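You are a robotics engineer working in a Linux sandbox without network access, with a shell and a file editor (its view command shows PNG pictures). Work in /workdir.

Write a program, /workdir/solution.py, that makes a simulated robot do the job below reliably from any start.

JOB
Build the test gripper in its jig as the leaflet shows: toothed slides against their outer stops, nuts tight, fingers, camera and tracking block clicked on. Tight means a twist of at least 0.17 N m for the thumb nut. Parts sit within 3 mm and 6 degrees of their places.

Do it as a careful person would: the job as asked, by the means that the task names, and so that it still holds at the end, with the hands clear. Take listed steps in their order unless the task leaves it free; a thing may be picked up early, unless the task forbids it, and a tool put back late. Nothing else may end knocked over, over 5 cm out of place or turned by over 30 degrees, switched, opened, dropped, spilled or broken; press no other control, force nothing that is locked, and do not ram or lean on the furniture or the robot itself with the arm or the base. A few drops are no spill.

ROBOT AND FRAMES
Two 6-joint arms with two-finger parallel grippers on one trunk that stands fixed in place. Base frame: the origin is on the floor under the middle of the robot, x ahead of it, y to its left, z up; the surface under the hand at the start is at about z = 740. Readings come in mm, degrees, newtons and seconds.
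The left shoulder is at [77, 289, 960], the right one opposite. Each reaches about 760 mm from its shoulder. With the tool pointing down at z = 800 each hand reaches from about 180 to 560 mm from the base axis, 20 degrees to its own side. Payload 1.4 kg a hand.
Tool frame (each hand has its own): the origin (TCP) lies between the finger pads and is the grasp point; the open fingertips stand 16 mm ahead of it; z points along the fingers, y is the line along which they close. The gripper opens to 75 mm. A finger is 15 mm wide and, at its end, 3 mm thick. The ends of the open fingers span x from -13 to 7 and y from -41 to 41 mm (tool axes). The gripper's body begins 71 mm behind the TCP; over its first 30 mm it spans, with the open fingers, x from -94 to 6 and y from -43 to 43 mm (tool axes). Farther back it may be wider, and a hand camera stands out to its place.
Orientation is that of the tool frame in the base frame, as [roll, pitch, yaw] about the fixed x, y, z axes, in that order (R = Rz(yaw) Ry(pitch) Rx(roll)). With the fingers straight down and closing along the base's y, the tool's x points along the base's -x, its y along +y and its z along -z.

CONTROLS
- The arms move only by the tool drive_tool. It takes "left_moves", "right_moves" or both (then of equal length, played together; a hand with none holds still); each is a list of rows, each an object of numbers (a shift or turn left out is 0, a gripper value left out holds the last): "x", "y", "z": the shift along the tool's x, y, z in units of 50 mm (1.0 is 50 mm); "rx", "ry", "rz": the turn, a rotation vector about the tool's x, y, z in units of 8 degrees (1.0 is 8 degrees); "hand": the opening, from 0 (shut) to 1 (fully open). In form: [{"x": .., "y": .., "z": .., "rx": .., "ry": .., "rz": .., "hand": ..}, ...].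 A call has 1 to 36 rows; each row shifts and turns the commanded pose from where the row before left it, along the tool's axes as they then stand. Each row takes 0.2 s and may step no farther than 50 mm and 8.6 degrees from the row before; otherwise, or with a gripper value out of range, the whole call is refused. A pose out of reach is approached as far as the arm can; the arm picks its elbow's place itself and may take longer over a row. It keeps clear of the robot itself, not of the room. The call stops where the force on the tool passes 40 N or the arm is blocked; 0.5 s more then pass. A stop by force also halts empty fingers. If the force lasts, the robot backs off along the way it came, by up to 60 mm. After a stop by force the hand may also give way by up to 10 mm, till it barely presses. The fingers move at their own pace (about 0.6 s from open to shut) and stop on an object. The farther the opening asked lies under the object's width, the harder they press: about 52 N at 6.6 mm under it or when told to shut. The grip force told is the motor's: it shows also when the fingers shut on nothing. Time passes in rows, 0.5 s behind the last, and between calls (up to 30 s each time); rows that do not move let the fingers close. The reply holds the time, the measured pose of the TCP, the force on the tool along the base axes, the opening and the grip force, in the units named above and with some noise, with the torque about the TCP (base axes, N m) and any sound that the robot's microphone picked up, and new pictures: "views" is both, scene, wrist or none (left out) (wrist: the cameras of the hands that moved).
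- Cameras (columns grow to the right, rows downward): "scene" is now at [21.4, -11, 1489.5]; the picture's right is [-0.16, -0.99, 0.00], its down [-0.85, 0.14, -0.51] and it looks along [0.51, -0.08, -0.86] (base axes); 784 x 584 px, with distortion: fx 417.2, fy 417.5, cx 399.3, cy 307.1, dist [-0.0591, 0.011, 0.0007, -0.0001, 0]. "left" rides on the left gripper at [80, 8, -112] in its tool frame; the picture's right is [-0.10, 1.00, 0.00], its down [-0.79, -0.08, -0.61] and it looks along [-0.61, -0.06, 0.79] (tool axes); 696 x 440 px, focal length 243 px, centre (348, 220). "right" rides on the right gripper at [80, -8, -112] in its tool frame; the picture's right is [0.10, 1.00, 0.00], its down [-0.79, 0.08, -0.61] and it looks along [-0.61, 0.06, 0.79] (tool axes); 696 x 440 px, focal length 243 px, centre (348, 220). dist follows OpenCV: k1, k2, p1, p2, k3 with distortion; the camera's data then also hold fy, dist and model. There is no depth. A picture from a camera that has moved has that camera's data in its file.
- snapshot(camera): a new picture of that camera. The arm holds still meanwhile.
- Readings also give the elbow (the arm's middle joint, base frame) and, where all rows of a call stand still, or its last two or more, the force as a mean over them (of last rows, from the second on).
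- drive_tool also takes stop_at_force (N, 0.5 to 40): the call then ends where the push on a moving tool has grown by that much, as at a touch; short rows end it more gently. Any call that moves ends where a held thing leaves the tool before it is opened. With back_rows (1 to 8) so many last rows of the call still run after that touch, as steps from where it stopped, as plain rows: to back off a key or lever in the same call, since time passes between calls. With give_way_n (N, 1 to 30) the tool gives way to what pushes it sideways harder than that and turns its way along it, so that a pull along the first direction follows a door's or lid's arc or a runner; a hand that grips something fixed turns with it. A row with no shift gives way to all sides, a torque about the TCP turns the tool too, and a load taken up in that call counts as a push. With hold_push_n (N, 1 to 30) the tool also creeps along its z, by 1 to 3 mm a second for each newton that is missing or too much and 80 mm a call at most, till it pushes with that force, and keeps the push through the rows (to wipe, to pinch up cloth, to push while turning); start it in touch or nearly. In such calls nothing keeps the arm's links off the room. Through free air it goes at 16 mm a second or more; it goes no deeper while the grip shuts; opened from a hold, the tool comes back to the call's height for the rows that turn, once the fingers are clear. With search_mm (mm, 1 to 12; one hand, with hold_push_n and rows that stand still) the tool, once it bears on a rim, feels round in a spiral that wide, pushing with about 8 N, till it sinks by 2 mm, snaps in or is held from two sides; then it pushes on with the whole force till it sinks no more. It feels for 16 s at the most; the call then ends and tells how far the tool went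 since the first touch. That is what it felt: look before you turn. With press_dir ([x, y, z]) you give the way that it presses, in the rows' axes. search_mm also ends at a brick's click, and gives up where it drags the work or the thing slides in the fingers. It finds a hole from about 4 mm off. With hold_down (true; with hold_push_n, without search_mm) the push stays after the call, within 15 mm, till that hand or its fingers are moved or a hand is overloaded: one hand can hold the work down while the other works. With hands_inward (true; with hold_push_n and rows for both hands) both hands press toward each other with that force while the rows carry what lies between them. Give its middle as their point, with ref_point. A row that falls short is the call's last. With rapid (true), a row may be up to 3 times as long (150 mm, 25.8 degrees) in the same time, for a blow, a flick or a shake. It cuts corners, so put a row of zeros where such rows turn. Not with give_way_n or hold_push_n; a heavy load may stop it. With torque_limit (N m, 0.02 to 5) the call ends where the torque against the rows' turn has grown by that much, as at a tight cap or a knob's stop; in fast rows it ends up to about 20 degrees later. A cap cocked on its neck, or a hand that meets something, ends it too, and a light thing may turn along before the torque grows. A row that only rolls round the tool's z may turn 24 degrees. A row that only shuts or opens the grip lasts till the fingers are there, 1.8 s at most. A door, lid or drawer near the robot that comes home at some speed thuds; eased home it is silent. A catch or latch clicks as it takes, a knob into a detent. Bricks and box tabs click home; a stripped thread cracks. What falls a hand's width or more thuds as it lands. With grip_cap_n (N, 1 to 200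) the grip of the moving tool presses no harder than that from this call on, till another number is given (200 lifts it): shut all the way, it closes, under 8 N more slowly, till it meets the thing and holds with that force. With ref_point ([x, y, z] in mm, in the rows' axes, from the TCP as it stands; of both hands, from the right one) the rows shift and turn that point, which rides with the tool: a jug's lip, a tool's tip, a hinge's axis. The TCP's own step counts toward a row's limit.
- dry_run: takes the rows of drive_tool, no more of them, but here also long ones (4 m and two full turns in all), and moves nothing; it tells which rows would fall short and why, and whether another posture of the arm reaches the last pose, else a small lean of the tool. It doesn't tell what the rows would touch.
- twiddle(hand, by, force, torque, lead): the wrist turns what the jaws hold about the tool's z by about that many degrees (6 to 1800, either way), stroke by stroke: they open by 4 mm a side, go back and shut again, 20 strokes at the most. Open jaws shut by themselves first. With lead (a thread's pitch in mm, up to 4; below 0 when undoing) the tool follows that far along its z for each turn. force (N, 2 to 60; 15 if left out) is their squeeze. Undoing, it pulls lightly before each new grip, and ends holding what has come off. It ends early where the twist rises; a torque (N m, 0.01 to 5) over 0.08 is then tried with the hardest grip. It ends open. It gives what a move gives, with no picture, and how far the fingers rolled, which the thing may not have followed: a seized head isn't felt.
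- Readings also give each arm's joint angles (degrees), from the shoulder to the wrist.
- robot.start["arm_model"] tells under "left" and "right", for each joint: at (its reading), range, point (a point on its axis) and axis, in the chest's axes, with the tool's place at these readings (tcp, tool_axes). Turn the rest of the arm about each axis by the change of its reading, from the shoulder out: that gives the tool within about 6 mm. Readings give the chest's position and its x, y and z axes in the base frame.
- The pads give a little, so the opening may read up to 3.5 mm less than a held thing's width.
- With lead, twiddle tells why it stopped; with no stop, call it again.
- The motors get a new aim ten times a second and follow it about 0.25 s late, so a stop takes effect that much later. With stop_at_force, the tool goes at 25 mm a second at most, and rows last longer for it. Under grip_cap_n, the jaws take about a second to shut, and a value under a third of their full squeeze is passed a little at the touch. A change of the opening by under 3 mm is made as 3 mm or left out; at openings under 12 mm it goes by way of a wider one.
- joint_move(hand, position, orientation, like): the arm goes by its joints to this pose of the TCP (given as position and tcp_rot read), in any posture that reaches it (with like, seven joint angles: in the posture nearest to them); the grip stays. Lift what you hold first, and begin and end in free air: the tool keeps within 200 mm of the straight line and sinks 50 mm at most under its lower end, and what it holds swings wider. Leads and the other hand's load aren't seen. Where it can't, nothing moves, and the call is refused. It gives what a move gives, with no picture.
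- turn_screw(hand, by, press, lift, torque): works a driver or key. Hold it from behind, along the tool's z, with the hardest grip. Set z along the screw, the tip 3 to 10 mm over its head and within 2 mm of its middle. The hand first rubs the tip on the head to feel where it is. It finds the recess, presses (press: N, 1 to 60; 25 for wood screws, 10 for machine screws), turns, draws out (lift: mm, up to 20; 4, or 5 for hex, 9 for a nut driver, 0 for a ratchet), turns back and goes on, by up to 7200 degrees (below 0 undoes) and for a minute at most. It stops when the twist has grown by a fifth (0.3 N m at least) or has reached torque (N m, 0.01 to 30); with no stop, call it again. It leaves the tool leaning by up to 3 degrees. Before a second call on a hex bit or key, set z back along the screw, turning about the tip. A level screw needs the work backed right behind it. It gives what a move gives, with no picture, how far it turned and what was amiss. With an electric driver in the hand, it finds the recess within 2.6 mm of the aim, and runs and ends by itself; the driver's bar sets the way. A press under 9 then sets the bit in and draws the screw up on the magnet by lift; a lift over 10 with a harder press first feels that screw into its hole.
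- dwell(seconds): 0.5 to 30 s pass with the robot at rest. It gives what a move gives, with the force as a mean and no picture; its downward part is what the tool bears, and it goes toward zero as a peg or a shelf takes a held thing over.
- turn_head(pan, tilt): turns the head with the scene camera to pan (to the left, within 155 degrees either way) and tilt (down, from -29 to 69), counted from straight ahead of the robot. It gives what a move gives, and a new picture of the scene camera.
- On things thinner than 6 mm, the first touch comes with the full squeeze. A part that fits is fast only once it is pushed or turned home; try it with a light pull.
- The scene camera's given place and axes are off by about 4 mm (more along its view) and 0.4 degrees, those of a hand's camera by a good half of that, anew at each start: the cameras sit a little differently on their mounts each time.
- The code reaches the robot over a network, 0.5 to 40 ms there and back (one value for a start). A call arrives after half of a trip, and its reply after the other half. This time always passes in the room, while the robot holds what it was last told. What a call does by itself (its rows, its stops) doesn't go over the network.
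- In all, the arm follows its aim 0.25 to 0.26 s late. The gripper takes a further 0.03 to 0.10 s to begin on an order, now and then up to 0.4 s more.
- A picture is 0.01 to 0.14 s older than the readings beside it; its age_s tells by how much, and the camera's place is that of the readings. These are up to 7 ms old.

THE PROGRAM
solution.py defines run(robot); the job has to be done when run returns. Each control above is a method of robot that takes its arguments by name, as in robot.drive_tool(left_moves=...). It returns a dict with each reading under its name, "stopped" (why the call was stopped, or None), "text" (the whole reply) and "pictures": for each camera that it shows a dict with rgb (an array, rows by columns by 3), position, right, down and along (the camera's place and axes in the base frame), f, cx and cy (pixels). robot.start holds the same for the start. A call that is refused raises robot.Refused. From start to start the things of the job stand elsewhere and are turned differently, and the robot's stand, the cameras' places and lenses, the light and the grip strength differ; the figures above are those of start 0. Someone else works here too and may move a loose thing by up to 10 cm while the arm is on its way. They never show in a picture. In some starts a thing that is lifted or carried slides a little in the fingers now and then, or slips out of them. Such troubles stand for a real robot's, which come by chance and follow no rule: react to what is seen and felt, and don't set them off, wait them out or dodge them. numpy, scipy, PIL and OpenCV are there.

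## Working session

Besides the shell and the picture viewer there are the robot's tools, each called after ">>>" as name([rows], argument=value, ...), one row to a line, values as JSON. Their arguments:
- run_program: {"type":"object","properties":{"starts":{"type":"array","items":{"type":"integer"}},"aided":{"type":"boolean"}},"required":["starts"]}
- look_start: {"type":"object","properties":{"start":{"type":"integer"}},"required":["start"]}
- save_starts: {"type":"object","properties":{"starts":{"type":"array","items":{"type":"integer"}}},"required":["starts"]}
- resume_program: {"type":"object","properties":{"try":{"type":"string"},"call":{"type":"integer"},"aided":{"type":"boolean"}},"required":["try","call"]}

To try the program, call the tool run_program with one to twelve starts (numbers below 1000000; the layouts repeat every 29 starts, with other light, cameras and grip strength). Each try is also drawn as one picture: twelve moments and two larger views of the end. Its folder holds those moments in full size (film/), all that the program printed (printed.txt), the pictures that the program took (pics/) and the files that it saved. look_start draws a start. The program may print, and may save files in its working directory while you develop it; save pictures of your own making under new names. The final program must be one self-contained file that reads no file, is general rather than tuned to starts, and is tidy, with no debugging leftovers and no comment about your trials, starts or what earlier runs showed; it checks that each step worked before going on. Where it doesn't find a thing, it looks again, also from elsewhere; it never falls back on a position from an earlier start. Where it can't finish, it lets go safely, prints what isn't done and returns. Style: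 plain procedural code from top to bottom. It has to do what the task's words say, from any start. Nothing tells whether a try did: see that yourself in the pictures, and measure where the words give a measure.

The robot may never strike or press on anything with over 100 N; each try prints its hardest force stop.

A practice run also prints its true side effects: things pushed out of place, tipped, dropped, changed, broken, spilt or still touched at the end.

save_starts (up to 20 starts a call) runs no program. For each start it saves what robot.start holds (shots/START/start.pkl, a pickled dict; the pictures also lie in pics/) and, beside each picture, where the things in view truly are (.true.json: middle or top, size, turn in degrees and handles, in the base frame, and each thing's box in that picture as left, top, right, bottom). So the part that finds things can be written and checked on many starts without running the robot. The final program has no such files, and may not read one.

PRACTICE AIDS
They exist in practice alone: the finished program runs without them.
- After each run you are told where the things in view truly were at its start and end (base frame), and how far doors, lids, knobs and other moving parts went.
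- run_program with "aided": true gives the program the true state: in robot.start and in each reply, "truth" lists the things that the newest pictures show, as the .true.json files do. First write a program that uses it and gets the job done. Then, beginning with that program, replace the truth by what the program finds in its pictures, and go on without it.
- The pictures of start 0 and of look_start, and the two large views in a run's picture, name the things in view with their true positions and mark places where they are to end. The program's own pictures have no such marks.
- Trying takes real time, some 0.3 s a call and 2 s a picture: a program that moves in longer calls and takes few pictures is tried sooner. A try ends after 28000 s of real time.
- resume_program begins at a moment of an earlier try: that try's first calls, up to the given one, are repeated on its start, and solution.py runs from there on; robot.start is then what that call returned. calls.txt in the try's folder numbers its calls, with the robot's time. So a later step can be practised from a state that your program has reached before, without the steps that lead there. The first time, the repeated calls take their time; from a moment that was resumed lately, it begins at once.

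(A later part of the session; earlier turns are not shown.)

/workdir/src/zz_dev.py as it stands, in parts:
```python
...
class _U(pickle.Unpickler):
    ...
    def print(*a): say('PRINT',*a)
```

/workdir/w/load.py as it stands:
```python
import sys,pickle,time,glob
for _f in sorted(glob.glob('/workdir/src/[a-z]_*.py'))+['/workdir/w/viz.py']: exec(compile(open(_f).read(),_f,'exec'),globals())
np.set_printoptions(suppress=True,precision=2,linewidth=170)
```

>>> run_program(starts=[0,2,3,4,5,7,9,11])

```text
start 0: the program ran to its end; ended at 3281 s after 1666 calls; force stops 1, the hardest at 40 N; side effects: none; picture: runs/057_start0/film.png
truly, at the start (base frame, mm): servo motor middle [341.0, -209.0, 766.0], turned 135.0 degrees; driver card middle [615.0, -264.0, 762.0], turned -90.0 degrees; guide deck middle [688.0, 214.0, 752.0], turned -138.0 degrees; brass pinion middle [502.0, 133.0, 749.0], turned -148.0 degrees; toothed slide middle [422.0, -191.0, 753.0], turned 32.0 degrees; toothed slide middle [359.0, -365.0, 753.0], turned -116.0 degrees; slotted cover middle [396.0, 163.0, 748.0], turned 18.0 degrees; rubber fingertip middle [346.0, -150.0, 749.0], turned -43.0 degrees; rubber fingertip middle [670.0, -91.0, 749.0], turned -125.0 degrees; thumb nut middle [460.0, -68.0, 748.0], turned -145.0 degrees; gripper finger middle [545.0, -303.0, 748.0], turned -102.0 degrees; thumb nut middle [387.0, -92.0, 748.0], turned 98.0 degrees; gripper finger middle [538.0, -441.0, 748.0], turned 98.0 degrees; wrist camera middle [475.0, -410.0, 752.0], turned 175.0 degrees; tracking block middle [491.0, 211.0, 752.0], turned 39.0 degrees; tennis ball middle [389.0, 310.0, 777.0], turned -92.0 degrees
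truly, at the end (base frame, mm): guide deck middle [545.0, -70.0, 786.0], turned -90.0 degrees; brass pinion middle [545.0, -70.0, 800.0], turned -180.0 degrees; toothed slide middle [553.0, -53.0, 804.0], turned 90.0 degrees; slotted cover middle [545.0, -70.0, 807.0], turned -90.0 degrees; rubber fingertip middle [545.0, -100.0, 853.0], turned -91.0 degrees; rubber fingertip middle [545.0, -41.0, 853.0], turned -89.0 degrees; thumb nut middle [583.0, -71.0, 812.0], turned 177.0 degrees; gripper finger middle [545.0, -107.0, 832.0], turned -91.0 degrees; thumb nut middle [507.0, -70.0, 812.0], turned 82.0 degrees; gripper finger middle [545.0, -34.0, 832.0], turned 91.0 degrees; wrist camera middle [545.0, -140.0, 789.0], turned 90.0 degrees; tracking block middle [545.0, 0.0, 786.0], turned -90.0 degrees; tennis ball middle [389.0, 310.0, 777.0], turned -92.0 degrees; small grey dish middle [389.0, 310.0, 750.0], turned -92.0 degrees

start 2: the program ran to its end; ended at 596 s after 213 calls; force stops 0; side effects: none; picture: runs/057_start2/film.png
truly, at the start (base frame, mm): servo motor middle [365.0, 228.0, 766.0], turned 83.0 degrees; driver card middle [615.0, -264.0, 762.0], turned -90.0 degrees; guide deck middle [408.0, 48.0, 752.0], turned 68.0 degrees; brass pinion middle [417.0, 338.0, 749.0], turned 13.0 degrees; toothed slide middle [496.0, -272.0, 753.0], turned 32.0 degrees; toothed slide middle [527.0, -416.0, 753.0], turned 123.0 degrees; slotted cover middle [619.0, 89.0, 748.0], turned 177.0 degrees; rubber fingertip middle [415.0, -243.0, 749.0], turned -100.0 degrees; rubber fingertip middle [424.0, -130.0, 749.0], turned -11.0 degrees; thumb nut middle [461.0, -173.0, 748.0], turned -161.0 degrees; gripper finger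 middle [599.0, -358.0, 753.0], turned 131.0 degrees; thumb nut middle [344.0, -147.0, 748.0], turned 63.0 degrees; gripper finger middle [639.0, -411.0, 751.0], turned -86.0 degrees; wrist camera middle [453.0, -332.0, 752.0], turned 14.0 degrees; tracking block middle [364.0, 171.0, 752.0], turned 165.0 degrees; gripper housing middle [545.0, -70.0, 779.0], turned -90.0 degrees
truly, at the end (base frame, mm): guide deck middle [545.0, -70.0, 786.0], turned 90.0 degrees; brass pinion middle [554.0, -35.0, 801.0], turned -87.0 degrees; toothed slide middle [496.0, -272.0, 753.0], turned 32.0 degrees; toothed slide middle [527.0, -416.0, 753.0], turned 123.0 degrees; slotted cover middle [619.0, 89.0, 748.0], turned 177.0 degrees; rubber fingertip middle [415.0, -243.0, 749.0], turned -100.0 degrees; rubber fingertip middle [424.0, -130.0, 749.0], turned -11.0 degrees; thumb nut middle [461.0, -173.0, 748.0], turned -161.0 degrees; gripper finger middle [599.0, -358.0, 753.0], turned 131.0 degrees; thumb nut middle [344.0, -147.0, 748.0], turned 63.0 degrees; gripper finger middle [639.0, -411.0, 751.0], turned -86.0 degrees; wrist camera middle [453.0, -332.0, 752.0], turned 14.0 degrees; tracking block middle [364.0, 171.0, 752.0], turned 165.0 degrees; tennis ball middle [535.0, 351.0, 777.0], turned -71.0 degrees; small grey dish middle [535.0, 351.0, 750.0], turned -71.0 degrees

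start 3: the program ran to its end; ended at 2346 s after 1254 calls; force stops 0; side effects: none; picture: runs/057_start3/film.png
truly, at the start (base frame, mm): servo motor middle [418.0, 111.0, 766.0], turned -140.0 degrees; driver card middle [565.0, -214.0, 762.0], turned -90.0 degrees; guide deck middle [627.0, 260.0, 752.0], turned -88.0 degrees; brass pinion middle [381.0, 397.0, 749.0], turned 154.0 degrees; toothed slide middle [344.0, -213.0, 753.0], turned -127.0 degrees; toothed slide middle [475.0, -385.0, 753.0], turned 127.0 degrees; slotted cover middle [657.0, 12.0, 748.0], turned -166.0 degrees; rubber fingertip middle [303.0, -356.0, 749.0], turned 104.0 degrees; rubber fingertip middle [504.0, -180.0, 749.0], turned 42.0 degrees; thumb nut middle [357.0, -26.0, 748.0], turned 100.0 degrees; gripper finger middle [630.0, -277.0, 748.0], turned -140.0 degrees; thumb nut middle [404.0, -127.0, 748.0], turned 81.0 degrees; gripper finger middle [631.0, -385.0, 748.0], turned -155.0 degrees; wrist camera middle [412.0, -317.0, 752.0], turned -179.0 degrees; tracking block middle [396.0, 51.0, 752.0], turned -112.0 degrees; tennis ball middle [491.0, 393.0, 777.0], turned -86.0 degrees
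truly, at the end (base frame, mm): guide deck middle [494.0, -20.0, 786.0], turned -90.0 degrees; brass pinion middle [495.0, -20.0, 800.0], turned 178.0 degrees; toothed slide middle [503.0, -4.0, 804.0], turned 90.0 degrees; slotted cover middle [494.0, -20.0, 807.0], turned -91.0 degrees; rubber fingertip middle [495.0, 8.0, 853.0], turned 90.0 degrees; rubber fingertip middle [494.0, -48.0, 853.0], turned -91.0 degrees; thumb nut middle [457.0, -20.0, 812.0], turned 140.0 degrees; gripper finger middle [494.0, -55.0, 832.0], turned -91.0 degrees; thumb nut middle [533.0, -20.0, 812.0], turned 83.0 degrees; gripper finger middle [495.0, 15.0, 832.0], turned 90.0 degrees; wrist camera middle [494.0, -90.0, 789.0], turned 179.0 degrees; tracking block middle [496.0, 50.0, 786.0], turned -90.0 degrees; tennis ball middle [491.0, 393.0, 777.0], turned -86.0 degrees; small grey dish middle [491.0, 393.0, 750.0], turned -86.0 degrees

start 4: the program ran to its end; ended at 2287 s after 1183 calls; force stops 0; side effects: none; picture: runs/057_start4/film.png
truly, at the start (base frame, mm): servo motor middle [398.0, 325.0, 766.0], turned 130.0 degrees; driver card middle [565.0, -214.0, 762.0], turned -90.0 degrees; guide deck middle [390.0, 194.0, 752.0], turned 175.0 degrees; brass pinion middle [398.0, 17.0, 749.0], turned -144.0 degrees; toothed slide middle [317.0, -224.0, 753.0], turned -52.0 degrees; toothed slide middle [363.0, -319.0, 753.0], turned -130.0 degrees; slotted cover middle [585.0, 319.0, 748.0], turned -101.0 degrees; rubber fingertip middle [356.0, -60.0, 749.0], turned -71.0 degrees; rubber fingertip middle [487.0, -145.0, 749.0], turned 166.0 degrees; thumb nut middle [402.0, 84.0, 748.0], turned -171.0 degrees; gripper finger middle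 [650.0, -240.0, 748.0], turned -37.0 degrees; thumb nut middle [386.0, -109.0, 748.0], turned 133.0 degrees; gripper finger middle [645.0, -349.0, 748.0], turned -144.0 degrees; wrist camera middle [457.0, -285.0, 752.0], turned 100.0 degrees; tracking block middle [490.0, 186.0, 752.0], turned -5.0 degrees; gripper housing middle [495.0, -20.0, 779.0], turned -90.0 degrees
truly, at the end (base frame, mm): guide deck middle [494.0, -21.0, 786.0], turned 90.0 degrees; brass pinion middle [495.0, -20.0, 800.0], turned -179.0 degrees; toothed slide middle [502.0, -3.0, 804.0], turned 90.0 degrees; toothed slide middle [486.0, -38.0, 804.0], turned -90.0 degrees; slotted cover middle [494.0, -21.0, 807.0], turned -90.0 degrees; rubber fingertip middle [494.0, 9.0, 853.0], turned -90.0 degrees; rubber fingertip middle [494.0, -50.0, 853.0], turned 89.0 degrees; thumb nut middle [457.0, -20.0, 812.0], turned 98.0 degrees; gripper finger middle [494.0, 16.0, 832.0], turned 90.0 degrees; thumb nut middle [533.0, -21.0, 812.0], turned 96.0 degrees; gripper finger middle [494.0, -57.0, 832.0], turned -91.0 degrees; wrist camera middle [495.0, -91.0, 789.0], turned -2.0 degrees; tracking block middle [495.0, 49.0, 786.0], turned -91.0 degrees; tennis ball middle [441.0, 434.0, 777.0], turned -67.0 degrees; small grey dish middle [441.0, 434.0, 750.0], turned -67.0 degrees

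start 5: the program ran to its end; ended at 2198 s after 1029 calls; force stops 0; side effects: none; picture: runs/057_start5/film.png
truly, at the start (base frame, mm): servo motor middle [357.0, 282.0, 766.0], turned 46.0 degrees; driver card middle [615.0, -164.0, 762.0], turned -90.0 degrees; guide deck middle [397.0, 137.0, 752.0], turned -97.0 degrees; brass pinion middle [529.0, 306.0, 749.0], turned 125.0 degrees; toothed slide middle [465.0, -190.0, 753.0], turned -30.0 degrees; toothed slide middle [458.0, -353.0, 753.0], turned -41.0 degrees; slotted cover middle [698.0, 6.0, 748.0], turned 87.0 degrees; rubber fingertip middle [681.0, -160.0, 749.0], turned 62.0 degrees; rubber fingertip middle [441.0, -127.0, 749.0], turned 42.0 degrees; thumb nut middle [327.0, 43.0, 748.0], turned 162.0 degrees; gripper finger middle [600.0, -241.0, 753.0], turned 3.0 degrees; thumb nut middle [434.0, -5.0, 748.0], turned -15.0 degrees; gripper finger middle [660.0, -387.0, 748.0], turned 82.0 degrees; wrist camera middle [396.0, -272.0, 752.0], turned -157.0 degrees; tracking block middle [484.0, 163.0, 752.0], turned -60.0 degrees; tennis ball middle [485.0, 417.0, 777.0], turned -83.0 degrees
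truly, at the end (base frame, mm): guide deck middle [544.0, 30.0, 786.0], turned -90.0 degrees; brass pinion middle [544.0, 29.0, 800.0], turned 89.0 degrees; toothed slide middle [552.0, 46.0, 804.0], turned 89.0 degrees; toothed slide middle [536.0, 13.0, 804.0], turned -90.0 degrees; slotted cover middle [544.0, 30.0, 807.0], turned 90.0 degrees; rubber fingertip middle [681.0, -160.0, 749.0], turned 62.0 degrees; rubber fingertip middle [441.0, -127.0, 749.0], turned 42.0 degrees; thumb nut middle [507.0, 30.0, 812.0], turned 55.0 degrees; gripper finger middle [544.0, 66.0, 832.0], turned 89.0 degrees; thumb nut middle [583.0, 30.0, 812.0], turned -67.0 degrees; gripper finger middle [617.0, 6.0, 750.0], turned 117.0 degrees; wrist camera middle [545.0, -40.0, 789.0], turned -90.0 degrees; tracking block middle [545.0, 100.0, 786.0], turned -90.0 degrees; tennis ball middle [485.0, 417.0, 777.0], turned -83.0 degrees; small grey dish middle [485.0, 417.0, 750.0], turned -83.0 degrees

start 7: the program ran to its end; ended at 3033 s after 1316 calls; force stops 5, the hardest at 43 N; side effects: gr body was pushed out of place; gr finger1 is still touched; picture: runs/057_start7/film.png
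truly, at the start (base frame, mm): servo motor middle [410.0, 266.0, 766.0], turned 144.0 degrees; driver card middle [565.0, -114.0, 762.0], turned -90.0 degrees; guide deck middle [614.0, 108.0, 752.0], turned -178.0 degrees; brass pinion middle [301.0, 342.0, 749.0], turned -109.0 degrees; toothed slide middle [316.0, -185.0, 753.0], turned 109.0 degrees; toothed slide middle [480.0, -221.0, 753.0], turned 143.0 degrees; slotted cover middle [566.0, 319.0, 748.0], turned 152.0 degrees; rubber fingertip middle [564.0, -302.0, 749.0], turned -49.0 degrees; rubber fingertip middle [398.0, 120.0, 749.0], turned -105.0 degrees; thumb nut middle [351.0, 216.0, 748.0], turned 121.0 degrees; gripper finger middle [584.0, -193.0, 753.0], turned -138.0 degrees; thumb nut middle [309.0, 21.0, 748.0], turned 144.0 degrees; gripper finger middle [443.0, -293.0, 748.0], turned -127.0 degrees; wrist camera middle [384.0, -175.0, 752.0], turned -144.0 degrees; tracking block middle [471.0, 278.0, 752.0], turned -2.0 degrees; tennis ball middle [452.0, 521.0, 777.0], turned -75.0 degrees
truly, at the end (base frame, mm): guide deck middle [334.0, 0.0, 780.0], turned 33.0 degrees; toothed slide middle [315.0, -2.0, 798.0], turned -146.0 degrees; toothed slide middle [352.0, 3.0, 798.0], turned 32.0 degrees; slotted cover middle [334.0, 0.0, 801.0], turned 33.0 degrees; rubber fingertip middle [564.0, -302.0, 749.0], turned -49.0 degrees; rubber fingertip middle [310.0, 32.0, 749.0], turned 152.0 degrees; thumb nut middle [313.0, 32.0, 806.0], turned -17.0 degrees; thumb nut middle [355.0, -31.0, 806.0], turned 101.0 degrees; gripper finger middle [364.0, 19.0, 827.0], turned 32.0 degrees; wrist camera middle [275.0, -38.0, 783.0], turned -56.0 degrees; tracking block middle [392.0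, 39.0, 780.0], turned -147.0 degrees; gripper housing middle [334.0, 0.0, 773.0], turned -147.0 degrees; gripper leaflet middle [814.0, 50.0, 873.0], turned -89.0 degrees

start 9: the program ran to its end; ended at 2333 s after 1084 calls; force stops 0; side effects: none; picture: runs/057_start9/film.png
truly, at the start (base frame, mm): servo motor middle [438.0, -235.0, 766.0], turned -25.0 degrees; driver card middle [565.0, -264.0, 762.0], turned -90.0 degrees; guide deck middle [469.0, 96.0, 752.0], turned -86.0 degrees; brass pinion middle [328.0, -101.0, 749.0], turned 42.0 degrees; toothed slide middle [367.0, -304.0, 753.0], turned 114.0 degrees; toothed slide middle [284.0, -337.0, 753.0], turned 54.0 degrees; slotted cover middle [650.0, 74.0, 748.0], turned 18.0 degrees; rubber fingertip middle [386.0, -374.0, 749.0], turned 65.0 degrees; rubber fingertip middle [435.0, -183.0, 749.0], turned 39.0 degrees; thumb nut middle [382.0, 128.0, 748.0], turned -71.0 degrees; gripper finger middle [448.0, -323.0, 748.0], turned 170.0 degrees; thumb nut middle [398.0, -102.0, 748.0], turned -69.0 degrees; gripper finger middle [676.0, -265.0, 748.0], turned -106.0 degrees; wrist camera middle [370.0, -222.0, 752.0], turned -119.0 degrees; tracking block middle [376.0, 182.0, 752.0], turned 79.0 degrees; tennis ball middle [378.0, 360.0, 777.0], turned -70.0 degrees
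truly, at the end (base frame, mm): guide deck middle [495.0, -70.0, 786.0], turned 90.0 degrees; toothed slide middle [486.0, -87.0, 804.0], turned -90.0 degrees; toothed slide middle [503.0, -53.0, 804.0], turned 90.0 degrees; slotted cover middle [495.0, -70.0, 807.0], turned 90.0 degrees; rubber fingertip middle [386.0, -374.0, 749.0], turned 65.0 degrees; rubber fingertip middle [435.0, -183.0, 749.0], turned 39.0 degrees; thumb nut middle [533.0, -70.0, 812.0], turned -133.0 degrees; gripper finger middle [448.0, -323.0, 748.0], turned 170.0 degrees; thumb nut middle [457.0, -70.0, 812.0], turned 88.0 degrees; gripper finger middle [682.0, -294.0, 748.0], turned -31.0 degrees; wrist camera middle [546.0, -179.0, 755.0], turned -141.0 degrees; tracking block middle [495.0, 0.0, 786.0], turned -90.0 degrees; tennis ball middle [378.0, 360.0, 777.0], turned -70.0 degrees; small grey dish middle [378.0, 360.0, 750.0], turned -70.0 degrees

start 11: the program ran to its end; ended at 821 s after 280 calls; force stops 0; side effects: none; picture: runs/057_start11/film.png
truly, at the start (base frame, mm): servo motor middle [414.0, 273.0, 766.0], turned -104.0 degrees; driver card middle [565.0, -214.0, 762.0], turned -90.0 degrees; guide deck middle [335.0, 138.0, 752.0], turned -1.0 degrees; brass pinion middle [348.0, 280.0, 749.0], turned 106.0 degrees; toothed slide middle [377.0, -130.0, 753.0], turned -156.0 degrees; toothed slide middle [352.0, -249.0, 753.0], turned -67.0 degrees; slotted cover middle [553.0, 194.0, 748.0], turned -125.0 degrees; rubber fingertip middle [402.0, -218.0, 749.0], turned -5.0 degrees; rubber fingertip middle [661.0, -173.0, 749.0], turned -158.0 degrees; thumb nut middle [344.0, -8.0, 748.0], turned 50.0 degrees; gripper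 finger middle [490.0, -204.0, 748.0], turned 157.0 degrees; thumb nut middle [313.0, -67.0, 748.0], turned -89.0 degrees; gripper finger middle [610.0, -419.0, 748.0], turned -7.0 degrees; wrist camera middle [461.0, -313.0, 752.0], turned -72.0 degrees; tracking block middle [445.0, 198.0, 752.0], turned -135.0 degrees; gripper housing middle [495.0, -20.0, 779.0], turned -90.0 degrees
truly, at the end (base frame, mm): guide deck middle [495.0, -21.0, 786.0], turned 90.0 degrees; brass pinion middle [483.0, -49.0, 801.0], turned 56.0 degrees; toothed slide middle [377.0, -130.0, 753.0], turned -156.0 degrees; toothed slide middle [352.0, -249.0, 753.0], turned -67.0 degrees; slotted cover middle [553.0, 194.0, 748.0], turned -125.0 degrees; rubber fingertip middle [402.0, -218.0, 749.0], turned -5.0 degrees; rubber fingertip middle [661.0, -173.0, 749.0], turned -158.0 degrees; thumb nut middle [344.0, -8.0, 748.0], turned 50.0 degrees; gripper finger middle [490.0, -204.0, 748.0], turned 157.0 degrees; thumb nut middle [313.0, -67.0, 748.0], turned -89.0 degrees; gripper finger middle [610.0, -419.0, 748.0], turned -7.0 degrees; wrist camera middle [461.0, -313.0, 752.0], turned -72.0 degrees; tracking block middle [445.0, 198.0, 752.0], turned -135.0 degrees; tennis ball middle [584.0, 431.0, 777.0], turned -61.0 degrees; small grey dish middle [584.0, 431.0, 750.0], turned -61.0 degrees
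```

```bash
cd /workdir; ./tr 057 150 | cut -c1-150 | uniq -f3
```

```text
== 057_start0
s0 [74 t181] SABOTAGE servo.
s2 [170 t366] SABOTAGE guide deck.
s2 [187 t441] no way was found to take the guide deck.
s6 [309 t647] SABOTAGE cover.
s9 [767 t1661] SABOTAGE tracking block.
s10 [837 t1797] SABOTAGE wrist camera.
s13 [974 t2022] SABOTAGE left fingertip.
s14 [1047 t2236] the left arm was stopped: stopped in row 24 (left hand): the force on the tool passed its limit at 40 N (the readings are from after 
s14 [1105 t2439] the tip is not where it was.
s14 [1232 t2630] the right fingertip does not go in.
s15 [1662 t3267]   slide True [ 0.34  0.18  0.27 -0.36 -0.02  0.11]
s15 [1665 t3277]   slide True [ 0.06  0.23  0.41 -0.16  0.01 -0.69]
s15 [1665 t3277] The gripper is built.
== 057_start11
s1 [94 t184] the card is not where it was.
s2 [152 t285] SABOTAGE guide deck.
s2 [168 t353] no way was found to take the guide deck.
s3 [217 t492] SABOTAGE pinion.
s3 [237 t550] no way was found to take the pinion.
s3 [279 t785] Stopped, as too many tries have failed. Not done: pinion, left slide, right slide, cover, far thumb nut, near thumb nut, tracking block,
== 057_start2
s3 [166 t309] SABOTAGE pinion.
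s3 [182 t357] no way was found to take the pinion.
s3 [212 t562] Stopped, as too many tries have failed. Not done: pinion, left slide, right slide, cover, far thumb nut, near thumb nut, tracking block,
== 057_start3
s3 [149 t294] SABOTAGE pinion.
s4 [202 t416] SABOTAGE left slide.
s5 [257 t550] SABOTAGE right slide.
s8 [508 t1022] SABOTAGE near thumb nut.
s10 [774 t1597] SABOTAGE wrist camera.
s10 [896 t1772] the wrist camera does not go in.
s14 [1209 t2268] the right fingertip does not sit right.
s15 [1250 t2332]   slide True [-0.64  0.29  0.21 -0.26  0.18  0.61]
s15 [1253 t2341]   slide True [-0.84  0.33  0.56  0.03  0.04  0.26]
s15 [1253 t2341] The gripper is built.
== 057_start4
s3 [177 t330] SABOTAGE pinion.
s5 [255 t463] SABOTAGE right slide.
s7 [379 t732] SABOTAGE far thumb nut.
s10 [825 t1646] SABOTAGE wrist camera.
s12 [941 t1834] SABOTAGE right finger.
s13 [1014 t1956] SABOTAGE left fingertip.
s14 [1089 t2093] SABOTAGE right fingertip.
s15 [1151 t2220]   slide True [-1.07 -0.11  0.31 -0.46  0.13  0.09]
s15 [1167 t2250]   slide True [ 0.28 -0.11  0.31 -0.46  0.13  0.09]
s15 [1170 t2259]   slide True [-1.41 -0.46  0.77  0.48 -0.14 -0.16]
s15 [1182 t2282]   slide True [ 0.35 -0.46  0.78  0.48 -0.14 -0.15]
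s15 [1182 t2282] The gripper is built.
== 057_start5
s0 [88 t196] SABOTAGE servo.
s1 [160 t389] SABOTAGE driver card.
s5 [324 t704] the slide is not where it was.
s5 [340 t733] SABOTAGE right slide.
s6 [399 t845] SABOTAGE cover.
s9 [854 t1749] SABOTAGE tracking block.
s11 [965 t1935] SABOTAGE left finger.
s12 [1023 t2052] no way was found to take the right finger.
s12 [1029 t2052] Stopped, as too many tries have failed. Not done: right finger, left fingertip, right fingertip, the last check of the slides.
== 057_start7
s0 [71 t160] the left arm was stopped: stopped in row 7 (left hand): the held thing left the tool
s0 [86 t188] SABOTAGE servo.
s0 [171 t397] the servo does not sit right.
s3 [241 t515] SABOTAGE pinion.
s4 [291 t613] SABOTAGE left slide.
s4 [307 t668] no way was found to take the left slide.
s4 [326 t778] the jaws did not get round the slide.
s4 [343 t838] no way was found to take the left slide.
s7 [462 t1084] SABOTAGE far thumb nut.
s8 [660 t1479] SABOTAGE near thumb nut.
s9 [840 t1862] SABOTAGE tracking block.
s9 [978 t2213] the tracking block could not be brought into a fit hold.
s10 [1057 t2362] SABOTAGE wrist camera.
s11 [1142 t2538] the jaws did not close on the finger as planned.
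s12 [1222 t2691] SABOTAGE right finger.
s12 [1243 t2791] the right finger was not found.
s12 [1296 t3000] the left arm was stopped: stopped in row 5 (left hand): the force on the tool passed its limit at 43 N (the readings are from after t
s12 [1301 t3013] the left arm was stopped: stopped in row 14 (left hand): the force on the tool passed its limit at 40 N (the readings are from after 
s12 [1306 t3020] the left arm was stopped: stopped in row 14 (left hand): the force on the tool passed its limit at 42 N (the readings are from after 
s12 [1311 t3026] the left arm was stopped: stopped in row 14 (left hand): the force on the tool passed its limit at 43 N (the readings are from after 
s12 [1311 t3026] Stopped, as too many tries have failed. Not done: right finger, left fingertip, right fingertip, the last check of the slides.
== 057_start9
s1 [94 t195] SABOTAGE driver card.
s1 [107 t225] the jaws did not close on the card as planned.
s1 [131 t281] the card is not where it was.
s2 [213 t445] SABOTAGE guide deck.
s4 [330 t700] SABOTAGE left slide.
s5 [429 t903] SABOTAGE right slide.
s6 [526 t1125] SABOTAGE cover.
s7 [566 t1193] SABOTAGE far thumb nut.
s8 [750 t1600] the nut is not where it was.
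s8 [766 t1631] SABOTAGE near thumb nut.
s9 [964 t2083] SABOTAGE tracking block.
s10 [1028 t2201] SABOTAGE wrist camera.
s10 [1038 t2223] the camera is not where it was.
s10 [1083 t2327] Stopped, as too many tries have failed. Not done: wrist camera, left finger, right finger, left fingertip, right fingertip, the last 
```

```bash
cd /workdir; awk '/SABOTAGE right finger/{f=1} f' runs/057_start7/out.txt | cut -c1-210 | head -50; echo; awk '/SABOTAGE pinion/{f=1} f' runs/057_start2/out.txt | cut -c1-210 | head -16
```

```text
[1222 t2691 r2582] SABOTAGE right finger [-3.49 39.04]
[1222 t2691 r2582] PRINT Trouble: SABOTAGE right finger.
[1224 t2695 r2584]   look scene  
[1226 t2701 r2586]   look left hous59 jig60 rack66 deck67 cove62 slid65 fing68 came74 bloc63 tip78 nut67 nut72 
[1226 t2701 r2587]   search seat (0.25536097460188184, (0.0, 0.9766666666666667), array([ 6.13, -0.68,  3.21, -1.05, -2.78,  0.57]))
[1228 t2706 r2589]   look scene  
[1230 t2711 r2591]   look right jig?27 rack?45 [0.72, 0.72] 
[1230 t2711 r2617]   fallen [ 580.85 -194.99  754.  ] [(0.3, 0.15, array([ 0.2, -0.6, -0.8])), (0.28, 0.13, array([ 0.1, -0.8, -0.5])), (0.28, 0.13, array([-0.1, -0.4,  0.9])), (0.28, 0.13, array([ 0. , -0.4, -
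[1232 t2741 r2622]   look right rack?39 tip85 [1.25, 1.24] 
[1232 t2741 r2624]   fallen [ 580.85 -194.99  754.  ] [(0.16, 0.13, array([ 0.2, -0.9, -0.4])), (0.11, 0.11, array([-0.2, -0.4,  0.9])), (0.02, 0.05, array([ 0. , -0.4, -0.9])), (0.01, 0.05, array([ 0.1, -0.6, 
[1235 t2751 r2627]   look left hous66 jig51 deck67 cove58 slid63 fing70 bloc70 nut75 nut66 
[1235 t2751 r2651]   fallen [506.94  89.72 822.  ] [(0.56, 0.76, array([-0.3, -0.2,  0.9])), (0.54, 0.71, array([ 0. , -0.1,  1. ])), (0.46, 0.7, array([ 0.2, -0.7,  0.7])), (0.51, 0.7, array([ 0.8, -0. , -0.6]
[1237 t2780 r2657]   look left hous52 jig50 deck52 cove57 slid58 fing71 came68 bloc84 tip88 nut66 nut81 
[1237 t2780 r2657]   fallen [506.94  89.72 822.  ] [(0.73, 1.74, array([-0. , -0.1,  1. ])), (0.54, 1.58, array([0. , 0.1, 1. ])), (0.5, 1.4, array([ 0.1, -0. ,  1. ])), (0.31, 1.27, array([0.1, 0. , 1. ]))]
[1239 t2784 r2659]   look left fing?43 tip87 fing57 nut71 cove65 bloc85 slid64 nut85 deck66 hous59 jig59 came73 [8.07, 8.15] 
[1239 t2784 r2660]   FOUND fallen? None [494.15 104.8  827.34] 0.43428829456782425 [-0.09  0.03  1.  ]
[1241 t2788 r2662]   look scene  
[1243 t2791 r2663]   look left  
[1243 t2791 r2665]   recognise [443. 521. 750.] 8286 [1 3] -> None 2.2
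[1243 t2791 r2665] PRINT Trouble: the right finger was not found.
[1245 t2795 r2668]   look scene  
[1247 t2800 r2670]   look left hous?33 jig?26 rack55 deck48 cove50 slid54 fing62 came62 bloc83 nut63 nut72 [6.23, 6.06] 
[1247 t2800 r2670]   search seat (0.3075683225954794, (0.0, 1.0), array([ 0.42,  2.92, -2.31, -1.8 , -8.39,  0.5 ]))
[1249 t2805 r2672]   look scene  
[1251 t2810 r2674]   look right rack?40 tip86 [1.27, 1.27] 
[1251 t2810 r2698]   fallen [ 580.65 -195.14  754.  ] [(0.22, 0.11, array([0.6, 0.8, 0.1])), (0.21, 0.09, array([ 0.3,  0.8, -0.5])), (0.21, 0.09, array([ 0.2,  0.8, -0.6])), (0.19, 0.08, array([-0.5, -0.1,  0.
[1253 t2836 r2702]   look right jig53 rack53 tip83 
[1253 t2836 r2703]   fallen [ 580.65 -195.14  754.  ] [(0.23, 0.14, array([ 0.5,  0.3, -0.8])), (0.17, 0.13, array([ 0.1,  1. , -0.3])), (0.14, 0.11, array([ 0.3,  0.9, -0.4])), (0.18, 0.11, array([ 0.4, -0.7, 
[1256 t2846 r2706]   look left hous50 jig48 deck48 cove55 slid49 fing58 came64 bloc61 nut68 nut83 
[1256 t2846 r2728]   fallen [505.24  89.51 824.  ] [(0.77, 0.87, array([-0.1,  0.1,  1. ])), (0.62, 0.85, array([0.2, 0. , 1. ])), (0.57, 0.8, array([ 0.5, -0.4, -0.8])), (0.53, 0.78, array([-0.1,  0.5,  0.9]))
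[1258 t2871 r2733]   look left hous52 jig62 rack50 deck62 cove62 slid65 fing67 came76 bloc54 tip85 nut72 nut73 
[1258 t2871 r2734]   fallen [505.24  89.51 824.  ] [(0.73, 1.71, array([-0.5,  0.1,  0.9])), (0.3, 1.28, array([-0.1,  0.2,  1. ])), (0.35, 1.19, array([0.1, 0. , 1. ])), (0.54, 1.18, array([ 0.3,  0.7, -0.6]))
[1260 t2874 r2735]   look left fing?34 tip89 nut76 fing76 slid57 cove60 came68 nut80 deck57 hous57 bloc75 jig55 rack91 [8.74, 8.77] 
[1260 t2874 r2735]   FOUND fallen? None [516.56  98.3  817.93] 0.3355040544927786 [0.5  0.16 0.85]
[1262 t2881 r2738]   look scene  
[1264 t2885 r2739]   look left  
[1264 t2885 r2742]   recognise [448. 526. 750.] 8599 [1 3] -> None 2.2
[1264 t2885 r2742] PRINT Trouble: the right finger was not found.
[1266 t2890 r2744]   look scene  
[1268 t2895 r2746]   look left hous67 jig?20 rack64 deck?37 cove67 slid62 fing66 came66 bloc66 nut69 nut78 [6.66, 6.63] 
[1268 t2895 r2746]   search seat (0.18963067733781425, (0.0, 1.0), array([ 1.41,  1.38,  1.13,  1.47, -0.3 ,  0.17]))
[1270 t2900 r2748]   look scene  
[1272 t2904 r2750]   look right rack51 tip82 
[1272 t2904 r2773]   fallen [ 580.82 -195.14  754.  ] [(0.2, 0.07, array([-0.4,  0.8,  0.5])), (0.17, 0.05, array([ 0.4, -0.6, -0.7])), (0.16, 0.05, array([ 0.4, -0.8, -0.5])), (0.15, 0.03, array([ 0.7, -0.6, -
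[1274 t2931 r2778]   look right jig?30 rack?43 [0.73, 0.73] 
[1274 t2931 r2779]   fallen [ 580.82 -195.14  754.  ] [(0.15, 0.11, array([-0.3,  0.8,  0.5])), (0.18, 0.1, array([ 0.5, -0.9, -0.2])), (0.17, 0.1, array([-0.3,  0.9,  0.4])), (0.14, 0.04, array([ 0.2, -0.9, -0
[1277 t2940 r2781]   look left hous49 jig65 rack66 deck63 cove71 slid64 fing67 came69 bloc74 nut69 nut72 
[1277 t2940 r2804]   fallen [505.31  89.6  824.  ] [(0.66, 0.93, array([-0. ,  0.1,  1. ])), (0.61, 0.89, array([-0.5,  0. ,  0.8])), (0.57, 0.86, array([0.1, 0. , 1. ])), (0.56, 0.77, array([ 0.3,  0.2, -0.9])
[1279 t2965 r2809]   look left hous61 jig55 deck71 cove60 slid62 fing67 bloc70 nut75 nut69 
[1279 t2965 r2810]   fallen [505.31  89.6  824.  ] [(0.71, 1.85, array([0.1, 0. , 1. ])), (0.7, 1.85, array([0. , 0.1, 1. ])), (0.45, 1.39, array([-0., -0.,  1.])), (0.43, 1.35, array([-0.2, -0. ,  1. ]))]

[166 t309 r243] SABOTAGE pinion [13.51 13.08]
[166 t309 r243] PRINT Trouble: SABOTAGE pinion.
[168 t314 r245]   look scene  
[170 t319 r248]   look right hous78 jig48 rack73 deck69 cove91 slid73 serv64 tip85 nut82 
[170 t319 r252]   recognise [567. -18. 750.] 658 [3] -> ('slide', array([-0.93,  0.19, -0.31])) 3.3
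[172 t325 r256]   look right slid46 cove82 serv62 deck72 hous74 jig67 [3.99, 4.01] 
[172 t325 r257]   search seat (0.38551143333075144, (0.4633333333333333, 1.0), array([-3.85,  0.75, 20.98, -0.94,  0.99, -2.63]))
[174 t330 r259]   look scene  
[176 t335 r262]   look right hous75 jig52 deck73 cove85 slid46 serv76 tip90 nut81 
[176 t335 r298]   fallen [559.48 -36.38 808.  ] [(0.69, 1.12, array([ 0.4,  0.7, -0.5])), (0.65, 1.02, array([ 0.3,  0.8, -0.5])), (0.57, 0.96, array([ 0.6,  0.6, -0.5])), (0.61, 0.94, array([ 0.3,  0.9, -0.4])
[178 t350 r304]   look right slid?38 tip93 cove84 deck84 hous73 serv69 jig72 [5.13, 5.14] 
[178 t350 r313]   fallen [559.48 -36.38 808.  ] [(0.73, 1.93, array([ 0.4,  0.7, -0.6])), (0.63, 1.89, array([ 0.3,  0.8, -0.5])), (0.61, 1.78, array([ 0.3,  0.8, -0.5])), (0.54, 1.63, array([ 0.6,  0.8, -0.3])
[180 t355 r318]   look right hous66 jig82 deck81 cove88 slid57 serv74 pini70 tip91 
[180 t355 r318]   FOUND fallen? True [555.82 -34.5  801.35] 0.6970314890598014 [ 0.56  0.62 -0.55]
[180 t355 r318]   seated? True [ -5.29 -27.97  15.83 101.13 -71.62   7.75]
[182 t357 r325]   look right hous77 jig52 deck70 cove83 slid?29 serv74 pini76 [4.65, 4.6] 
```

```bash
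cd /workdir; awk '/^\[1279/{f=1} f' runs/057_start7/out.txt | cut -c1-190 | sed -n 3,22p; python3 w/v.py 57_7 finger 60 1237 1239 1279 1281 >/dev/null; cp w/a.png w/b.png; python3 w/v.py 57_2 pinion 35 180 182 >/dev/null; python3 - <<'EOF'
from PIL import Image
a=Image.open('/workdir/w/a.png');b=Image.open('/workdir/w/b.png');print(a.size,b.size)
EOF
cat w/v.py
```

```text
[1281 t2969 r2811]   look left hous55 jig55 deck56 cove60 slid52 fing67 fing68 bloc84 tip88 nut58 nut83 
[1281 t2969 r2811]   FOUND fallen? True [494.2  113.61 830.45] 0.683484117167425 [-0.07 -0.03  1.  ]
[1281 t2969 r2812] right finger plan left regrasp cost 52.3 w 16.0 34.0 34.0 grip [-9.  0. 44.] tcp [-6.22 -0.   47.25] lean 20 q [  4.  29. 115.  41. 110.  97.]
[1284 t2977 r2814]   look left hous67 jig48 deck58 cove57 slid53 fing66 fing68 came72 bloc76 tip88 nut58 nut86 
[1286 t2980 r2816]   look left fing77 tip87 fing68 bloc72 nut52 cove51 nut71 deck56 hous60 jig?45 [6.32, 6.37] 
[1286 t2980 r2816]   at grasp: miss [-0.77  1.17 -0.56 -0.15 -0.41 -0.19] lag [-0.11 -0.44 -0.03  0.13 -0.42 -0.26]
[1288 t2986 r2818]   look left hous58 jig?44 deck54 cove49 fing70 fing71 bloc74 tip86 nut51 nut72 [6.33, 6.29] 
[1288 t2986 r2818]   at grasp: miss [-0.06  0.77 -0.57 -0.04  0.   -0.21] lag [-0.13 -0.32 -0.33  0.37 -0.38 -0.17]
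[1289 t2987 r2820]   width 15.4 16.0 54.0
[1291 t2989 r2823]   look left hous?21 jig?35 deck?13 cove?14 fing?8 fing64 bloc!19 tip88 nut!19 nut!17 [3.17, 2.97] 
[1291 t2989 r2823]   in hand True [-0.38  0.22  1.48  0.45 -0.12 -0.06] [0.46 0.3  0.37 0.49 0.72 0.93]
[1294 t2998 r2836]   look left fing61 
[1295 t2999 r2838]   TEXT stopped in row 5 (left hand): the force on the tool passed its limit at 43 N (the readings are from after the stop); the commanded pose is now the measured one ['st
[1296 t3000 r2839] PRINT Trouble: the left arm was stopped: stopped in row 5 (left hand): the force on the tool passed its limit at 43 N (the readings are from after the stop); the commanded
[1299 t3009 r2853]   look left tip?1 fing60 [0.61, 0.61] 
[1300 t3012 r2858]   TEXT stopped in row 14 (left hand): the force on the tool passed its limit at 40 N (the readings are from after the stop); the commanded pose is now the measured one ['s
[1301 t3013 r2859] PRINT Trouble: the left arm was stopped: stopped in row 14 (left hand): the force on the tool passed its limit at 40 N (the readings are from after the stop); the commande
[1304 t3016 r2863]   look left fing61 tip?1 [0.62, 0.62] 
[1305 t3019 r2870]   TEXT stopped in row 14 (left hand): the force on the tool passed its limit at 42 N (the readings are from after the stop); the commanded pose is now the measured one ['s
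[1306 t3020 r2871] PRINT Trouble: the left arm was stopped: stopped in row 14 (left hand): the force on the tool passed its limit at 42 N (the readings are from after the stop); the commande
(1040, 1040) (1500, 750)
"""v.py RUN kind half n1 n2 ... : zoomed views (raw on top, overlay below); RUN may be 20 or 20_0"""
exec(open('/workdir/w/load.py').read())
def run_dir(run):
    a=str(run).split('_'); return sorted(glob.glob(f'/workdir/runs/{int(a[0]):03d}_start'+(a[1] if len(a)>1 else '*')))[0]
def load_view(run,n):
    d=pickle.load(open(f'{run_dir(run)}/v{int(n):04d}.pkl','rb'))
    rgb=cv2.imdecode(d['png'],1)
    v=dict(rgb=rgb,smooth=cv2.GaussianBlur(rgb.astype(np.float32),(0,0),0.6),f=d['f'],centre=d['centre'],told=d['told'],fields={},camera=d['camera'])
    back=inverse(d['C']); S=[(KINDS[k]['shape'],T) for k,T in d['things']]; names=[k for k,T in d['things']]
    for h,(T,o) in d['hands'].items():
        for b,U in hand_shapes(T,o)[:3]: S.append((b,back@U)); names.append('hand')
    return v,S,names,d
if __name__=='__main__':
    run,kind,half=sys.argv[1],sys.argv[2],float(sys.argv[3]); top=[];bot=[]; ns=[a for a in sys.argv[4:] if a!='raw']
    px=min(520,1500//len(ns))
    for n in ns:
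        v,S,names,d=load_view(run,n)
        items=[(b,T,[p for j,p in enumerate(S) if j!=i]) for i,(b,T) in enumerate(S) if names[i] not in('table','leaflet')]
        if kind=='tcp': c=(inverse(d['C'])@d['hands'][d['camera']][0]@shift(z=12))[:3,3]
        else: c=min([apply(T,b['centre']) for (b,T),k in zip(S,names) if k==kind],key=length)
        top.append(draw(v,items,c,half,px,dots=False)); bot.append(draw(v,items,c,half,px))
    grid(top+([] if 'raw' in sys.argv else bot),len(ns),'a',ns+ns)
```

```bash
cd /workdir; awk '/CHECKPOINT s11/{f=1} f' runs/057_start7/out.txt | cut -c1-170 | grep -v "at grasp\|look" | head -40; python3 - <<'EOF'
from PIL import Image
a=Image.open('/workdir/w/a.png');b=Image.open('/workdir/w/b.png')
a=a.resize((600,600)); b=b.crop((750,0,1500,750)).resize((600,600))
c=Image.new('RGB',(1200,600)); c.paste(b,(0,0)); c.paste(a,(600,0)); c.save('/workdir/w/a.png')
EOF
```

```text
[1131 t2510 r2483] CHECKPOINT s11 call 1131
[1133 t2515 r2487] left finger plan right seat cost 53.8 w 8.1 26.1 26.1 grip [-9.  0. 44.] tcp [-9.   12.87 49.7 ] lean 60 q [ 54.  50.  76.   8. 134.  37.]
[1141 t2537 r2494]   width 10.9 8.1 53.8
[1142 t2538 r2494] PRINT Trouble: the jaws did not close on the finger as planned.
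[1145 t2546 r2500] left finger plan right regrasp cost 67.5 w 8.1 26.1 26.1 grip [-9.  3. 44.] tcp [-9.   12.76 54.15] lean 50 q [22. 57. 88. 45. 39. 79.]
[1153 t2564 r2506]   width 6.7 8.1 53.7
[1155 t2566 r2507]   in hand True [-0.19  0.46 -1.1   0.07  0.19  0.02] [0.39 0.46 0.66 0.68 0.51 0.85]
[1162 t2578 r2513]   set down True [ 0.39  0.24 -0.48 -0.15  0.02 -0.23]
[1162 t2578 r2513] left finger plan left seat cost 30.2 w 16.0 34.0 34.0 grip [-9.  0. 44.] tcp [-8.3   0.   48.21] lean 30 q [  9.  47.  79.  52.  60. 102.]
[1169 t2595 r2518]   width 15.4 16.0 54.1
[1171 t2597 r2520]   in hand True [ 0.42 -0.16 -0.67 -0.19 -0.41 -0.07] [0.4  0.43 0.93 0.65 0.49 0.89]
[1177 t2611 r2527]   hover [0. 0.] [ 0.01  0.53 15.8  -0.15 -0.15  0.  ] [-0.23 -0.46  0.23  0.12 -0.15 -0.11]
[1179 t2613 r2529]   dip [-0.85 -1.43  9.2  -0.4  -0.12 -0.06]
[1181 t2616 r2535]    SLID finger [ 2.08 -0.06  0.17 -0.1  -2.92 -0.06] 0.54 0.66
[1181 t2616 r2535]    SLID finger [ 2.1  -0.07  0.13 -0.11 -2.94 -0.05] 0.53 0.66
[1181 t2616 r2536]   nudged [ 0.65  0.12  0.61  0.23 -3.11 -0.27]
[1183 t2618 r2539]   pushed 0 [ 0.37 -0.84  0.01 -0.03 -1.25 -0.13] [ 0.2 -0.1  1.6]
[1185 t2622 r2545]   pushed 6 [ 0.38 -0.93 -0.23 -0.2  -0.7  -0.17] [-0.1 -0.2  0.9]
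[1186 t2625 r2549]   TEXT None ['heard: snap']
[1187 t2625 r2551]   pushed 14 [ 0.73 -0.85 -1.95 -0.19 -0.82 -0.1 ] [0.2 0.1 1.3]
[1190 t2629 r2553] PRINT The left finger is in place.
[1190 t2629 r2553] CHECKPOINT s12 call 1190
[1194 t2637 r2558]   recognise [ 586. -197.  750.] 1053 [2] -> ('finger', array([-0.01,  1.  ,  0.02])) 1.1
[1194 t2637 r2560] right finger plan right regrasp cost 67.4 w 8.1 26.1 26.1 grip [-9.  3. 44.] tcp [-9.   10.85 55.69] lean 40 q [24. 52. 91. 43. 49. 84.]
[1200 t2650 r2563]   width 7.0 8.1 54.1
[1202 t2652 r2565]   in hand True [-0.46  1.04 -0.4   0.49  0.51  0.01] [0.41 0.48 0.73 0.89 0.55 0.92]
[1209 t2665 r2570]   set down True [-0.05 -0.85  1.09 -0.6   0.22  0.4 ]
[1209 t2665 r2570] right finger plan left seat cost 33.9 w 8.1 26.1 26.1 grip [-9.  0. 44.] tcp [-9.   -6.8  52.78] lean 30 q [ 32.  41.  80.  36. 105.  31.]
[1218 t2684 r2578]   width 7.0 8.1 54.4
[1220 t2686 r2580]   in hand True [ 0.34  1.18  1.15  0.37 -0.46 -0.03] [0.24 0.53 0.38 0.85 0.33 0.74]
[1222 t2691 r2582] SABOTAGE right finger [-3.49 39.04]
[1222 t2691 r2582] PRINT Trouble: SABOTAGE right finger.
[1226 t2701 r2587]   search seat (0.25536097460188184, (0.0, 0.9766666666666667), array([ 6.13, -0.68,  3.21, -1.05, -2.78,  0.57]))
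[1230 t2711 r2617]   fallen [ 580.85 -194.99  754.  ] [(0.3, 0.15, array([ 0.2, -0.6, -0.8])), (0.28, 0.13, array([ 0.1, -0.8, -0.5])), (0.28, 0.13, array([-0.1, -0.4,  0
[1232 t2741 r2624]   fallen [ 580.85 -194.99  754.  ] [(0.16, 0.13, array([ 0.2, -0.9, -0.4])), (0.11, 0.11, array([-0.2, -0.4,  0.9])), (0.02, 0.05, array([ 0. , -0.4, -
[1235 t2751 r2651]   fallen [506.94  89.72 822.  ] [(0.56, 0.76, array([-0.3, -0.2,  0.9])), (0.54, 0.71, array([ 0. , -0.1,  1. ])), (0.46, 0.7, array([ 0.2, -0.7,  0.7]
[1237 t2780 r2657]   fallen [506.94  89.72 822.  ] [(0.73, 1.74, array([-0. , -0.1,  1. ])), (0.54, 1.58, array([0. , 0.1, 1. ])), (0.5, 1.4, array([ 0.1, -0. ,  1. ])), 
[1239 t2784 r2660]   FOUND fallen? None [494.15 104.8  827.34] 0.43428829456782425 [-0.09  0.03  1.  ]
[1243 t2791 r2665]   recognise [443. 521. 750.] 8286 [1 3] -> None 2.2
[1243 t2791 r2665] PRINT Trouble: the right finger was not found.
```

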